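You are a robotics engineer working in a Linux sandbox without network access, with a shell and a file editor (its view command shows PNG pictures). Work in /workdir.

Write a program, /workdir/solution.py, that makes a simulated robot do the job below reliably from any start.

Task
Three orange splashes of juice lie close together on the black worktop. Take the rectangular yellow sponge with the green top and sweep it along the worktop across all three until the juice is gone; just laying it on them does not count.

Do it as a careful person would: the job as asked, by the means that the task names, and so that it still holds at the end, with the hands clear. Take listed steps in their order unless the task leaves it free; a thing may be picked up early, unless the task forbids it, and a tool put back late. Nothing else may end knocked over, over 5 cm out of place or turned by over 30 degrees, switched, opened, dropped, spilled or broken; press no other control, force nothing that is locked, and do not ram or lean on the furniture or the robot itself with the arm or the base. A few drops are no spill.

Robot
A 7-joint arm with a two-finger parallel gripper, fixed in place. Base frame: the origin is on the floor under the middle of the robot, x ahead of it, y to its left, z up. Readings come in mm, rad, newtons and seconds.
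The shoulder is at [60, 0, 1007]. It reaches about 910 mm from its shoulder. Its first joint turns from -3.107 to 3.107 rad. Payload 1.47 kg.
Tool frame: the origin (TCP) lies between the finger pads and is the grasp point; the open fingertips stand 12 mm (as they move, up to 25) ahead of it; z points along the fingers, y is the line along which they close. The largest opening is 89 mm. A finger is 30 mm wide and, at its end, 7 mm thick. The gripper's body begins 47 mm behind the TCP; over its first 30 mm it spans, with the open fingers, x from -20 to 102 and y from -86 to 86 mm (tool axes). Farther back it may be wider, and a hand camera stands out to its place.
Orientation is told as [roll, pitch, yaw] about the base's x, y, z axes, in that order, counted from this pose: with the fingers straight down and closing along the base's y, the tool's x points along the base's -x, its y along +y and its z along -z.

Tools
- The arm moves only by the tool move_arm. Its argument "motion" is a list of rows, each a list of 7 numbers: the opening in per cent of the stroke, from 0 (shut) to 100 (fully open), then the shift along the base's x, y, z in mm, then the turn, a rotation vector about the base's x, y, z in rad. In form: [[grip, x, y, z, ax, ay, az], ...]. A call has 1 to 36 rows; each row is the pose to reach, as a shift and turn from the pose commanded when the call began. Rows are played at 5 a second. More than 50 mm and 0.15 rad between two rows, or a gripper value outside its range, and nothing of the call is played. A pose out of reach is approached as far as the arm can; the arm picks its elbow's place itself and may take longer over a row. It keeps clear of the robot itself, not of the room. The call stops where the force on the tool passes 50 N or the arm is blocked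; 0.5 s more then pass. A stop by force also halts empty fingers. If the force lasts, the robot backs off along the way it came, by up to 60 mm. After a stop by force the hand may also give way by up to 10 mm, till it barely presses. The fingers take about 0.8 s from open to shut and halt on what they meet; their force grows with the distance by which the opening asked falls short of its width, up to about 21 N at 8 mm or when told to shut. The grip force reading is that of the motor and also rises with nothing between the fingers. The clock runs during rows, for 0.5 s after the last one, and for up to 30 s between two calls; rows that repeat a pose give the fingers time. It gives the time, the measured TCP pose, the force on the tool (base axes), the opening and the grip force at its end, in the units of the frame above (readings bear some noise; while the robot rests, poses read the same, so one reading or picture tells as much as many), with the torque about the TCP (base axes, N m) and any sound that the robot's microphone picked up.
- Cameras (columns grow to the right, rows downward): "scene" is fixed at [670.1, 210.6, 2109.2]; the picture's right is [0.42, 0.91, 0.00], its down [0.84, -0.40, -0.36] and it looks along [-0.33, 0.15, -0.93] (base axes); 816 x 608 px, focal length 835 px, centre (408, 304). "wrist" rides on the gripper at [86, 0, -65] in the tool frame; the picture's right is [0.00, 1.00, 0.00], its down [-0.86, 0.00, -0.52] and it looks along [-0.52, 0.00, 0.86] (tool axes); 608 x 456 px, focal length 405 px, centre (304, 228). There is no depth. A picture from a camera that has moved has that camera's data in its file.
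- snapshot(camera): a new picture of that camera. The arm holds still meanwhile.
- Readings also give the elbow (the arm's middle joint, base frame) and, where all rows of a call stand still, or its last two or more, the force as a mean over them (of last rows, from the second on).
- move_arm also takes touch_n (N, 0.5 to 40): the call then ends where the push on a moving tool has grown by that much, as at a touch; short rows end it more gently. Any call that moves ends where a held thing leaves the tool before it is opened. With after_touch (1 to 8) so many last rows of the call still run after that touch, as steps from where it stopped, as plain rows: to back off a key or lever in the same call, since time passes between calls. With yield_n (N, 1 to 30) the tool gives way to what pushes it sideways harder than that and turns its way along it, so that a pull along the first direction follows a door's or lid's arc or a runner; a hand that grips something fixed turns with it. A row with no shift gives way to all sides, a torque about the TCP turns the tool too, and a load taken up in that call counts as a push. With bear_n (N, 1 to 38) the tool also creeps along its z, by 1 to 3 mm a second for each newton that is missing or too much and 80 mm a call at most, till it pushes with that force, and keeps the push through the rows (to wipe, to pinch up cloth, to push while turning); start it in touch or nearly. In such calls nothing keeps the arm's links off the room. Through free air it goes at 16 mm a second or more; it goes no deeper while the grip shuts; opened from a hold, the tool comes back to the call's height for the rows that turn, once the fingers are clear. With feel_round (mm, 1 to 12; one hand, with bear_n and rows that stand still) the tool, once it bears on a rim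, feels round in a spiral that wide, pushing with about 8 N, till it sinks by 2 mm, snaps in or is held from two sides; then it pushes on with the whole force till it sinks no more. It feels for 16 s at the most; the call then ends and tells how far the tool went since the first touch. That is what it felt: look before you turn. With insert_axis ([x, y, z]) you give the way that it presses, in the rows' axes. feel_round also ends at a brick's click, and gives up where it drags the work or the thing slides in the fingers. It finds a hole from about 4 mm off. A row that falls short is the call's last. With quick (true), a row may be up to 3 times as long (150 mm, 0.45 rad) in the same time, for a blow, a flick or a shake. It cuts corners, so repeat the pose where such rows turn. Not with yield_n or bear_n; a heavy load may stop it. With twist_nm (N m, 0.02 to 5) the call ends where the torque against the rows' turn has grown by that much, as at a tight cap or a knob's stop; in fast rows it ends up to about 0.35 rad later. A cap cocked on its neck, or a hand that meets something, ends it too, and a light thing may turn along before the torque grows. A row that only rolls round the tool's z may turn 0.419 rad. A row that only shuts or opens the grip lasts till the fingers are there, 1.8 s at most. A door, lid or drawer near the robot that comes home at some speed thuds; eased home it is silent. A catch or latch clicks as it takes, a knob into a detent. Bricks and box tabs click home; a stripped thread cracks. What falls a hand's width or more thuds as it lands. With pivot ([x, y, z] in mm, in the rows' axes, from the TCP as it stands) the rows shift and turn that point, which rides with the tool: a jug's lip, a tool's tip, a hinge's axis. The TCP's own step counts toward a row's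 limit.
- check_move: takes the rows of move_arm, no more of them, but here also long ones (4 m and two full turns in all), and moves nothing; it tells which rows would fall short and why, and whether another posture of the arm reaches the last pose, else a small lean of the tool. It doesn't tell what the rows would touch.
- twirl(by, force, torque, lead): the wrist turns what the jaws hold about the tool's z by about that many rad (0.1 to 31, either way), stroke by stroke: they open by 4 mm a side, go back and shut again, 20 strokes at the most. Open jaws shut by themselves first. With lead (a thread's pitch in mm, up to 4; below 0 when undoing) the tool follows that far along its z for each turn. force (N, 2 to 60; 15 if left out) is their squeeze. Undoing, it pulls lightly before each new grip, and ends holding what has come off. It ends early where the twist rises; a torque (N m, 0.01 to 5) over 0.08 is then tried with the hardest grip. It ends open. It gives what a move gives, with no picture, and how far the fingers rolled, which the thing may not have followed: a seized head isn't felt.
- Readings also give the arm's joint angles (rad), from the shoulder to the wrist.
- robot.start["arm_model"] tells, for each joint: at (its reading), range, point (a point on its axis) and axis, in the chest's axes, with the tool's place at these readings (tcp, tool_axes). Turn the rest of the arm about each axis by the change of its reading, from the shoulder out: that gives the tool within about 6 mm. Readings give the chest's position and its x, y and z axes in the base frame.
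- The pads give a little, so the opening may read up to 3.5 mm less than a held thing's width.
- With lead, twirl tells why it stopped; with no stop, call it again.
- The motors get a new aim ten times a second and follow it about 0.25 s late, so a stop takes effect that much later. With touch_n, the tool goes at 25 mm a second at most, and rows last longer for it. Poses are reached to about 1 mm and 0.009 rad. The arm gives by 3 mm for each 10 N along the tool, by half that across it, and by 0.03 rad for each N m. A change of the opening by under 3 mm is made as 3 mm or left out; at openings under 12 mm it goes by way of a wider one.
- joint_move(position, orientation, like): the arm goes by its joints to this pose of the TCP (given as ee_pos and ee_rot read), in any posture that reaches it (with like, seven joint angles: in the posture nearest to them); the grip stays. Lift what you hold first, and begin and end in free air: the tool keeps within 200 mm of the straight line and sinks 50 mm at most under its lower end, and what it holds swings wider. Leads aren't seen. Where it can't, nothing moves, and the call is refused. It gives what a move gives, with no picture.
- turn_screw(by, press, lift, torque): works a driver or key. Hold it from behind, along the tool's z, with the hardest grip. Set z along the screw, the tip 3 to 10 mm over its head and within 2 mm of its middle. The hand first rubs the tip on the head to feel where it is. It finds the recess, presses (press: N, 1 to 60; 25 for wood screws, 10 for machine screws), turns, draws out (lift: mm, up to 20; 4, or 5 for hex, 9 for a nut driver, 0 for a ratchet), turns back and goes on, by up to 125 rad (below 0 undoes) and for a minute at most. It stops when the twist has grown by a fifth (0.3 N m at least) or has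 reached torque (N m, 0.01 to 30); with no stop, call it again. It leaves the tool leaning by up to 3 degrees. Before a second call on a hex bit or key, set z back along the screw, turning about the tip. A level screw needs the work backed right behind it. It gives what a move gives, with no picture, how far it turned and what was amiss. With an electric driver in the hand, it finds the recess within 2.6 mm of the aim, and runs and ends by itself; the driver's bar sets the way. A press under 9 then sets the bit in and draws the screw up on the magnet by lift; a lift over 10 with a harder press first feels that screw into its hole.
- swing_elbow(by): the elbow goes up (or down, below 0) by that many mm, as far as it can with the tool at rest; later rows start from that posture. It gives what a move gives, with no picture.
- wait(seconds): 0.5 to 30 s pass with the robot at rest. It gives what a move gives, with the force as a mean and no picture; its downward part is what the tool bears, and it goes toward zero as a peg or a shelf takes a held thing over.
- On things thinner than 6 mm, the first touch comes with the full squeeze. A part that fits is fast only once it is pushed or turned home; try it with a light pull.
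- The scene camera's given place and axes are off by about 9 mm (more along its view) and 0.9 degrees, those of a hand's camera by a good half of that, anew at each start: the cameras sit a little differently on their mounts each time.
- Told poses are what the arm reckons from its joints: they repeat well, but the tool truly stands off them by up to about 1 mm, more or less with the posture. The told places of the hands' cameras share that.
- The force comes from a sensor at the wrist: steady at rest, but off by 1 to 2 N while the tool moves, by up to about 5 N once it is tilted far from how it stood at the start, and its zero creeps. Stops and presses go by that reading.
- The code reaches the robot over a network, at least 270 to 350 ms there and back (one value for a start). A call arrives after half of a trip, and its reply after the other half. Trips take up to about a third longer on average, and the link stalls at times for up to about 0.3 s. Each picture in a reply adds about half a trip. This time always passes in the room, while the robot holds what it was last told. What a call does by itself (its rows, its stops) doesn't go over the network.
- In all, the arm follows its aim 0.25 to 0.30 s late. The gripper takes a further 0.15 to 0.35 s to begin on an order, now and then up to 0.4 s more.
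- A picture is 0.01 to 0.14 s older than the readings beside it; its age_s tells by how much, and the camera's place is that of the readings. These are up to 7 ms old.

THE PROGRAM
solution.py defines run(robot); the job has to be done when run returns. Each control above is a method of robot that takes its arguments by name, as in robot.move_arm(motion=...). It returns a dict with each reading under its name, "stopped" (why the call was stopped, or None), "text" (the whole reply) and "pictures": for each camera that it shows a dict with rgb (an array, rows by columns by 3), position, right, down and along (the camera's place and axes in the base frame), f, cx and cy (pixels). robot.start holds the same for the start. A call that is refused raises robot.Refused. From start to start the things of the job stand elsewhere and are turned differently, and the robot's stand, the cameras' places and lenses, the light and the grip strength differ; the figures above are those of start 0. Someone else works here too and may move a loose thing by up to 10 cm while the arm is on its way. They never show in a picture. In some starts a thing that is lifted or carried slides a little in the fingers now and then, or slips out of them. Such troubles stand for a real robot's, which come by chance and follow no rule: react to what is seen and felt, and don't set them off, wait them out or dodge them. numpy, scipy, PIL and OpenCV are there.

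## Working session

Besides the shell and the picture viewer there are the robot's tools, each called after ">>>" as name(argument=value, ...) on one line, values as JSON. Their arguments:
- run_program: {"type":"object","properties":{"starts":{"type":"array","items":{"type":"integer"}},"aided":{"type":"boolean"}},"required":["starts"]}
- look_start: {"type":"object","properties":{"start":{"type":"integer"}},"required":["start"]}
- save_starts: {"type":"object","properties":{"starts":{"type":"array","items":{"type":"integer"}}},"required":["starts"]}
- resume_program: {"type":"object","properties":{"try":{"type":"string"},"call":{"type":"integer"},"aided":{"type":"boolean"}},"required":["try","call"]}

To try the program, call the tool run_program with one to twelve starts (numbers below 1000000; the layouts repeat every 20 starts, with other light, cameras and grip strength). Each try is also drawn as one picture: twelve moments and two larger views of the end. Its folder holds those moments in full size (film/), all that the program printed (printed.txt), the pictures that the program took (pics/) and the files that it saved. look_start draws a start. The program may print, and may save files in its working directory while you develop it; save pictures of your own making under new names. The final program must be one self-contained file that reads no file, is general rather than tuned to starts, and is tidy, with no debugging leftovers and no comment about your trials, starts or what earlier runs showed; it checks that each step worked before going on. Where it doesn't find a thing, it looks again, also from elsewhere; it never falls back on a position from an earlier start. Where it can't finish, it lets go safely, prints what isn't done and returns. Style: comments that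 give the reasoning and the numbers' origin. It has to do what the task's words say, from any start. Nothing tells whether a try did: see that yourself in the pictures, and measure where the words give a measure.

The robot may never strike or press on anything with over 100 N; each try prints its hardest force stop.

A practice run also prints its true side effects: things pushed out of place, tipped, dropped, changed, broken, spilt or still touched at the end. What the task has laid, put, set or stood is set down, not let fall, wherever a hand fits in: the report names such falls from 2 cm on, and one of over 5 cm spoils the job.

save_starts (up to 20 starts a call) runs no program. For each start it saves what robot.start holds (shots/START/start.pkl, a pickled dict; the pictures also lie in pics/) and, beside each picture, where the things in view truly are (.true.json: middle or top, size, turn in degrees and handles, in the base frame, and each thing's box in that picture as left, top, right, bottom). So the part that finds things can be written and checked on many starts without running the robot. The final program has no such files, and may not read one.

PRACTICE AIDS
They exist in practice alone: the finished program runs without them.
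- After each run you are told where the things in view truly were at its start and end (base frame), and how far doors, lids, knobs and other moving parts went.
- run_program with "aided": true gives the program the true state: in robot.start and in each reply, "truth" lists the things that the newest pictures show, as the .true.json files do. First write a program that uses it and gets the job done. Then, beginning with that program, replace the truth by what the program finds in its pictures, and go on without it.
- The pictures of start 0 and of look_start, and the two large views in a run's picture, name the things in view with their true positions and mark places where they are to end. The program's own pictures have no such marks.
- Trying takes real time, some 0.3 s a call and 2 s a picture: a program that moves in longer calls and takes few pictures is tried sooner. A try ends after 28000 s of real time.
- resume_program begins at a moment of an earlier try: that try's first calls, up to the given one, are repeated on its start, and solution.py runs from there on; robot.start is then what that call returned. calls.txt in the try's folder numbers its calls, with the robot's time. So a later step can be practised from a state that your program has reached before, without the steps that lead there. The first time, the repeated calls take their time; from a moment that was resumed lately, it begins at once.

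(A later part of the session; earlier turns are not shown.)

>>> run_program(starts=[10,14,16,17,18,19,20,21,22,23,24,25])

```text
start 10: the program ran to its end; ended at 89 s after 31 calls; force stops 0; side effects: none; picture: runs/007_start10/film.png
truly, at the start (base frame, mm): sponge middle [439.0, 409.0, 916.0]; dirty plate middle [381.0, 614.0, 910.0], turned -45.0 degrees; used mug middle [541.0, 520.0, 947.0], turned -65.0 degrees
truly, at the end (base frame, mm): sponge middle [439.0, 410.0, 916.0]; sink plug middle [555.0, 364.0, 913.0], turned -45.0 degrees; used mug middle [541.0, 520.0, 947.0], turned -65.0 degrees; drinking glass middle [622.0, 438.0, 946.0], turned -45.0 degrees; dirty plate middle [381.0, 614.0, 910.0], turned -45.0 degrees
truly, parts that move: top drawer unit drawer slides from 0 (shut) to 475 (open) mm: 0 at the start, 0 to 0 on the way, 0 at the end
cal 899.5 12 0.32
  sponge [440. 409.] 142 True  sponge [441. 408.] 143 Truefilm [0.004 0.025 0.032 0.04 ] [41, 13, 1, 0]
The juice is gone and the sponge is back in its place.

start 14: the program ran to its end; ended at 96 s after 33 calls; force stops 0; side effects: none; picture: runs/007_start14/film.png
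truly, at the start (base frame, mm): sponge middle [467.0, 378.0, 916.0]; dirty plate middle [416.0, 579.0, 910.0], turned -45.0 degrees
truly, at the end (base frame, mm): sponge middle [468.0, 376.0, 916.0]; sink plug middle [590.0, 329.0, 913.0], turned -45.0 degrees; used mug middle [576.0, 484.0, 947.0], turned -65.0 degrees; dirty plate middle [416.0, 579.0, 910.0], turned -45.0 degrees
truly, parts that move: top drawer unit drawer slides from 0 (shut) to 475 (open) mm: 0 at the start, 0 to 0 on the way, 0 at the end
cal 899.0 12 0.28
  sponge [466. 377.] 166 True  sponge [465. 377.] 167 Truefilm [0.005 0.027 0.038 0.046] [67, 31, 13, 0]
The juice is gone and the sponge is back in its place.

start 16: the program ran to its end; ended at 96 s after 33 calls; force stops 0; side effects: none; picture: runs/007_start16/film.png
truly, at the start (base frame, mm): sponge middle [491.0, 518.0, 916.0]
truly, at the end (base frame, mm): sponge middle [491.0, 519.0, 916.0]; sink plug middle [590.0, 470.0, 913.0], turned -45.0 degrees; used mug middle [576.0, 626.0, 947.0], turned -65.0 degrees; drinking glass middle [658.0, 544.0, 946.0], turned -45.0 degrees; dirty plate middle [416.0, 721.0, 910.0], turned -45.0 degrees
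truly, parts that move: top drawer unit drawer slides from 0 (shut) to 475 (open) mm: 0 at the start, 0 to 0 on the way, 0 at the end
cal 901.0 12 0.42
  sponge [491. 517.] 69 True  sponge [491. 517.] 68 Truefilm [0.004 0.026 0.033 0.045] [47, 17, 10, 0]
The juice is gone and the sponge is back in its place.

start 17: the program ran to its end; ended at 100 s after 33 calls; force stops 0; side effects: none; picture: runs/007_start17/film.png
truly, at the start (base frame, mm): sponge middle [470.0, 461.0, 916.0]; sink plug middle [590.0, 400.0, 913.0], turned -45.0 degrees; drinking glass middle [658.0, 474.0, 946.0], turned -45.0 degrees
truly, at the end (base frame, mm): sponge middle [470.0, 462.0, 916.0]; sink plug middle [590.0, 400.0, 913.0], turned -45.0 degrees; used mug middle [576.0, 555.0, 947.0], turned -65.0 degrees; top drawer unit drawer middle [584.0, 315.0, 782.0], slid to 0.0 (shut 0.0, open 475.0); drinking glass middle [658.0, 474.0, 946.0], turned -45.0 degrees; dirty plate middle [416.0, 650.0, 910.0], turned -45.0 degrees
truly, parts that move: top drawer unit drawer slides from 0 (shut) to 475 (open) mm: 0 at the start, 0 to 0 on the way, 0 at the end; second drawer unit drawer slides from 0 (shut) to 475 (open) mm: 0 at the start, 0 to 0 on the way, 0 at the end
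cal 899.6 12 0.29
  sponge [469. 461.] 1 True  sponge [469. 461.] 1 Truefilm [0.004 0.023 0.03  0.039] [23, 8, 0, 0]
The juice is gone and the sponge is back in its place.

start 18: the program ran to its end; ended at 91 s after 31 calls; force stops 0; side effects: none; picture: runs/007_start18/film.png
truly, at the start (base frame, mm): sponge middle [445.0, 417.0, 916.0]; dishwasher program dial middle [7.0, 513.0, 777.0], turned to 0.0 degrees (shut 0.0, open 240.0); dirty plate middle [381.0, 615.0, 910.0], turned -45.0 degrees
truly, at the end (base frame, mm): sponge middle [444.0, 418.0, 916.0]; sink plug middle [555.0, 364.0, 913.0], turned -45.0 degrees; used mug middle [541.0, 520.0, 947.0], turned -65.0 degrees; drinking glass middle [622.0, 439.0, 946.0], turned -45.0 degrees; dirty plate middle [381.0, 615.0, 910.0], turned -45.0 degrees
truly, parts that move: dishwasher program dial turns from 0 (shut) to 240 (open) degrees: 0 at the start, 0 to 0 on the way, 0 at the end; top drawer unit drawer slides from 0 (shut) to 475 (open) mm: 0 at the start, 0 to 0 on the way, 0 at the end
cal 899.4 12 0.37
  sponge [445. 417.] 108 True  sponge [445. 418.] 108 Truefilm [0.004 0.023 0.027 0.04 ] [15, 6, 1, 0]
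The juice is gone and the sponge is back in its place.

start 19: the program ran to its end; ended at 87 s after 31 calls; force stops 0; side effects: none; picture: runs/007_start19/film.png
truly, at the start (base frame, mm): sponge middle [522.0, 433.0, 916.0]; dirty plate middle [452.0, 614.0, 910.0], turned -45.0 degrees; sink plug middle [626.0, 364.0, 913.0], turned -45.0 degrees; used mug middle [612.0, 520.0, 947.0], turned -65.0 degrees
truly, at the end (base frame, mm): sponge middle [521.0, 433.0, 916.0]; sink plug middle [626.0, 364.0, 913.0], turned -45.0 degrees; used mug middle [612.0, 520.0, 947.0], turned -65.0 degrees; drinking glass middle [693.0, 438.0, 946.0], turned -45.0 degrees; dirty plate middle [452.0, 614.0, 910.0], turned -45.0 degrees
truly, parts that move: top drawer unit drawer slides from 0 (shut) to 475 (open) mm: 0 at the start, 0 to 0 on the way, 0 at the end
cal 899.2 12 0.3
  sponge [521. 433.] 117 True  sponge [522. 432.] 116 Truefilm [0.005 0.027 0.033 0.045] [53, 19, 8, 0]
The juice is gone and the sponge is back in its place.

start 20: the program ran to its end; ended at 100 s after 33 calls; force stops 0; side effects: none; picture: runs/007_start20/film.png
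truly, at the start (base frame, mm): sponge middle [551.0, 459.0, 916.0]
truly, at the end (base frame, mm): sponge middle [551.0, 458.0, 916.0]; sink plug middle [661.0, 400.0, 913.0], turned -45.0 degrees; used mug middle [647.0, 555.0, 947.0], turned -65.0 degrees; drinking glass middle [728.0, 474.0, 946.0], turned -45.0 degrees; dirty plate middle [487.0, 650.0, 910.0], turned -45.0 degrees
truly, parts that move: dishwasher start button slides from 0 (shut) to 2 (open) mm: -0 at the start, -0 to -0 on the way, -0 at the end; top drawer unit drawer slides from 0 (shut) to 475 (open) mm: 0 at the start, 0 to 0 on the way, 0 at the end
cal 899.8 12 0.24
  sponge [549. 459.] 175 True  sponge [549. 459.] 175 Truefilm [0.005 0.025 0.033 0.045] [37, 17, 9, 0]
The juice is gone and the sponge is back in its place.

start 21: the program ran to its end; ended at 106 s after 35 calls; force stops 0; side effects: none; picture: runs/007_start21/film.png
truly, at the start (base frame, mm): sponge middle [484.0, 532.0, 916.0]
truly, at the end (base frame, mm): sponge middle [484.0, 532.0, 916.0]; sink plug middle [590.0, 470.0, 913.0], turned -45.0 degrees; used mug middle [576.0, 626.0, 947.0], turned -65.0 degrees; drinking glass middle [658.0, 544.0, 946.0], turned -45.0 degrees; dirty plate middle [416.0, 721.0, 910.0], turned -45.0 degrees
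truly, parts that move: dishwasher start button slides from 0 (shut) to 2 (open) mm: -0 at the start, -0 to -0 on the way, -0 at the end; top drawer unit drawer slides from 0 (shut) to 475 (open) mm: 0 at the start, 0 to 0 on the way, 0 at the end; dishwasher program dial turns from 0 (shut) to 240 (open) degrees: 0 at the start, 0 to 0 on the way, 0 at the end
cal 899.3 12 0.26
  sponge [485. 531.] 170 True  sponge [484. 532.] 170 True  sponge [484. 532.] 170 Truefilm [0.004 0.024 0.031 0.042] [25, 10, 3, 0]
The juice is gone and the sponge is back in its place.

start 22: the program ran to its end; ended at 92 s after 31 calls; force stops 0; side effects: none; picture: runs/007_start22/film.png
truly, at the start (base frame, mm): sponge middle [452.0, 500.0, 916.0]
truly, at the end (base frame, mm): sponge middle [452.0, 502.0, 916.0]; sink plug middle [555.0, 435.0, 913.0], turned -45.0 degrees; used mug middle [541.0, 591.0, 947.0], turned -65.0 degrees; dirty plate middle [381.0, 685.0, 910.0], turned -45.0 degrees
truly, parts that move: top drawer unit drawer slides from 0 (shut) to 475 (open) mm: 0 at the start, 0 to 0 on the way, 0 at the end
cal 899.3 12 0.25
  sponge [451. 500.] 89 True  sponge [451. 499.] 89 Truefilm [0.004 0.024 0.03  0.042] [23, 14, 4, 0]
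The juice is gone and the sponge is back in its place.

start 23: the program ran to its end; ended at 106 s after 36 calls; force stops 0; side effects: none; picture: runs/007_start23/film.png
truly, at the start (base frame, mm): sponge middle [503.0, 458.0, 916.0]
truly, at the end (base frame, mm): sponge middle [503.0, 457.0, 916.0]; sink plug middle [590.0, 400.0, 913.0], turned -45.0 degrees; used mug middle [576.0, 555.0, 947.0], turned -65.0 degrees; drinking glass middle [658.0, 474.0, 946.0], turned -45.0 degrees; dirty plate middle [416.0, 650.0, 910.0], turned -45.0 degrees
truly, parts that move: top drawer unit drawer slides from 0 (shut) to 475 (open) mm: 0 at the start, 0 to 0 on the way, 0 at the end
cal 899.1 12 0.31
  sponge [503. 457.] 39 True  sponge [503. 458.] 39 True  sponge [502. 457.] 39 Truefilm [0.004 0.025 0.034 0.044] [41, 16, 8, 0]
The juice is gone and the sponge is back in its place.

start 24: the program ran to its end; ended at 101 s after 34 calls; force stops 0; side effects: none; picture: runs/007_start24/film.png
truly, at the start (base frame, mm): sponge middle [454.0, 385.0, 916.0]; sink plug middle [555.0, 364.0, 913.0], turned -45.0 degrees; dirty plate middle [381.0, 614.0, 910.0], turned -45.0 degrees; used mug middle [541.0, 520.0, 947.0], turned -65.0 degrees
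truly, at the end (base frame, mm): sponge middle [455.0, 386.0, 916.0]; sink plug middle [555.0, 364.0, 913.0], turned -45.0 degrees; dirty plate middle [381.0, 614.0, 910.0], turned -45.0 degrees
truly, parts that move: top drawer unit drawer slides from 0 (shut) to 475 (open) mm: 0 at the start, 0 to 0 on the way, 0 at the end
cal 899.7 12 0.35
  sponge [452. 385.] 39 True  sponge [452. 385.] 39 Truefilm [0.004 0.025 0.033 0.041] [41, 17, 4, 0]
The juice is gone and the sponge is back in its place.

start 25: the program ran to its end; ended at 95 s after 33 calls; force stops 0; side effects: none; picture: runs/007_start25/film.png
truly, at the start (base frame, mm): sponge middle [457.0, 484.0, 916.0]; dishwasher start button middle [211.0, 392.0, 771.0], slid to -0.0 (shut 0.0, open 2.0)
truly, at the end (base frame, mm): sponge middle [456.0, 484.0, 916.0]; sink plug middle [555.0, 435.0, 913.0], turned -45.0 degrees; used mug middle [541.0, 591.0, 947.0], turned -65.0 degrees; dirty plate middle [381.0, 685.0, 910.0], turned -45.0 degrees
truly, parts that move: dishwasher start button slides from 0 (shut) to 2 (open) mm: -0 at the start, -0 to -0 on the way, -0 at the end; top drawer unit drawer slides from 0 (shut) to 475 (open) mm: 0 at the start, 0 to 0 on the way, 0 at the end
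cal 899.7 12 0.2
  sponge [456. 483.] 56 True  sponge [455. 483.] 55 Truefilm [0.004 0.024 0.032 0.041] [39, 14, 1, 0]
The juice is gone and the sponge is back in its place.
```

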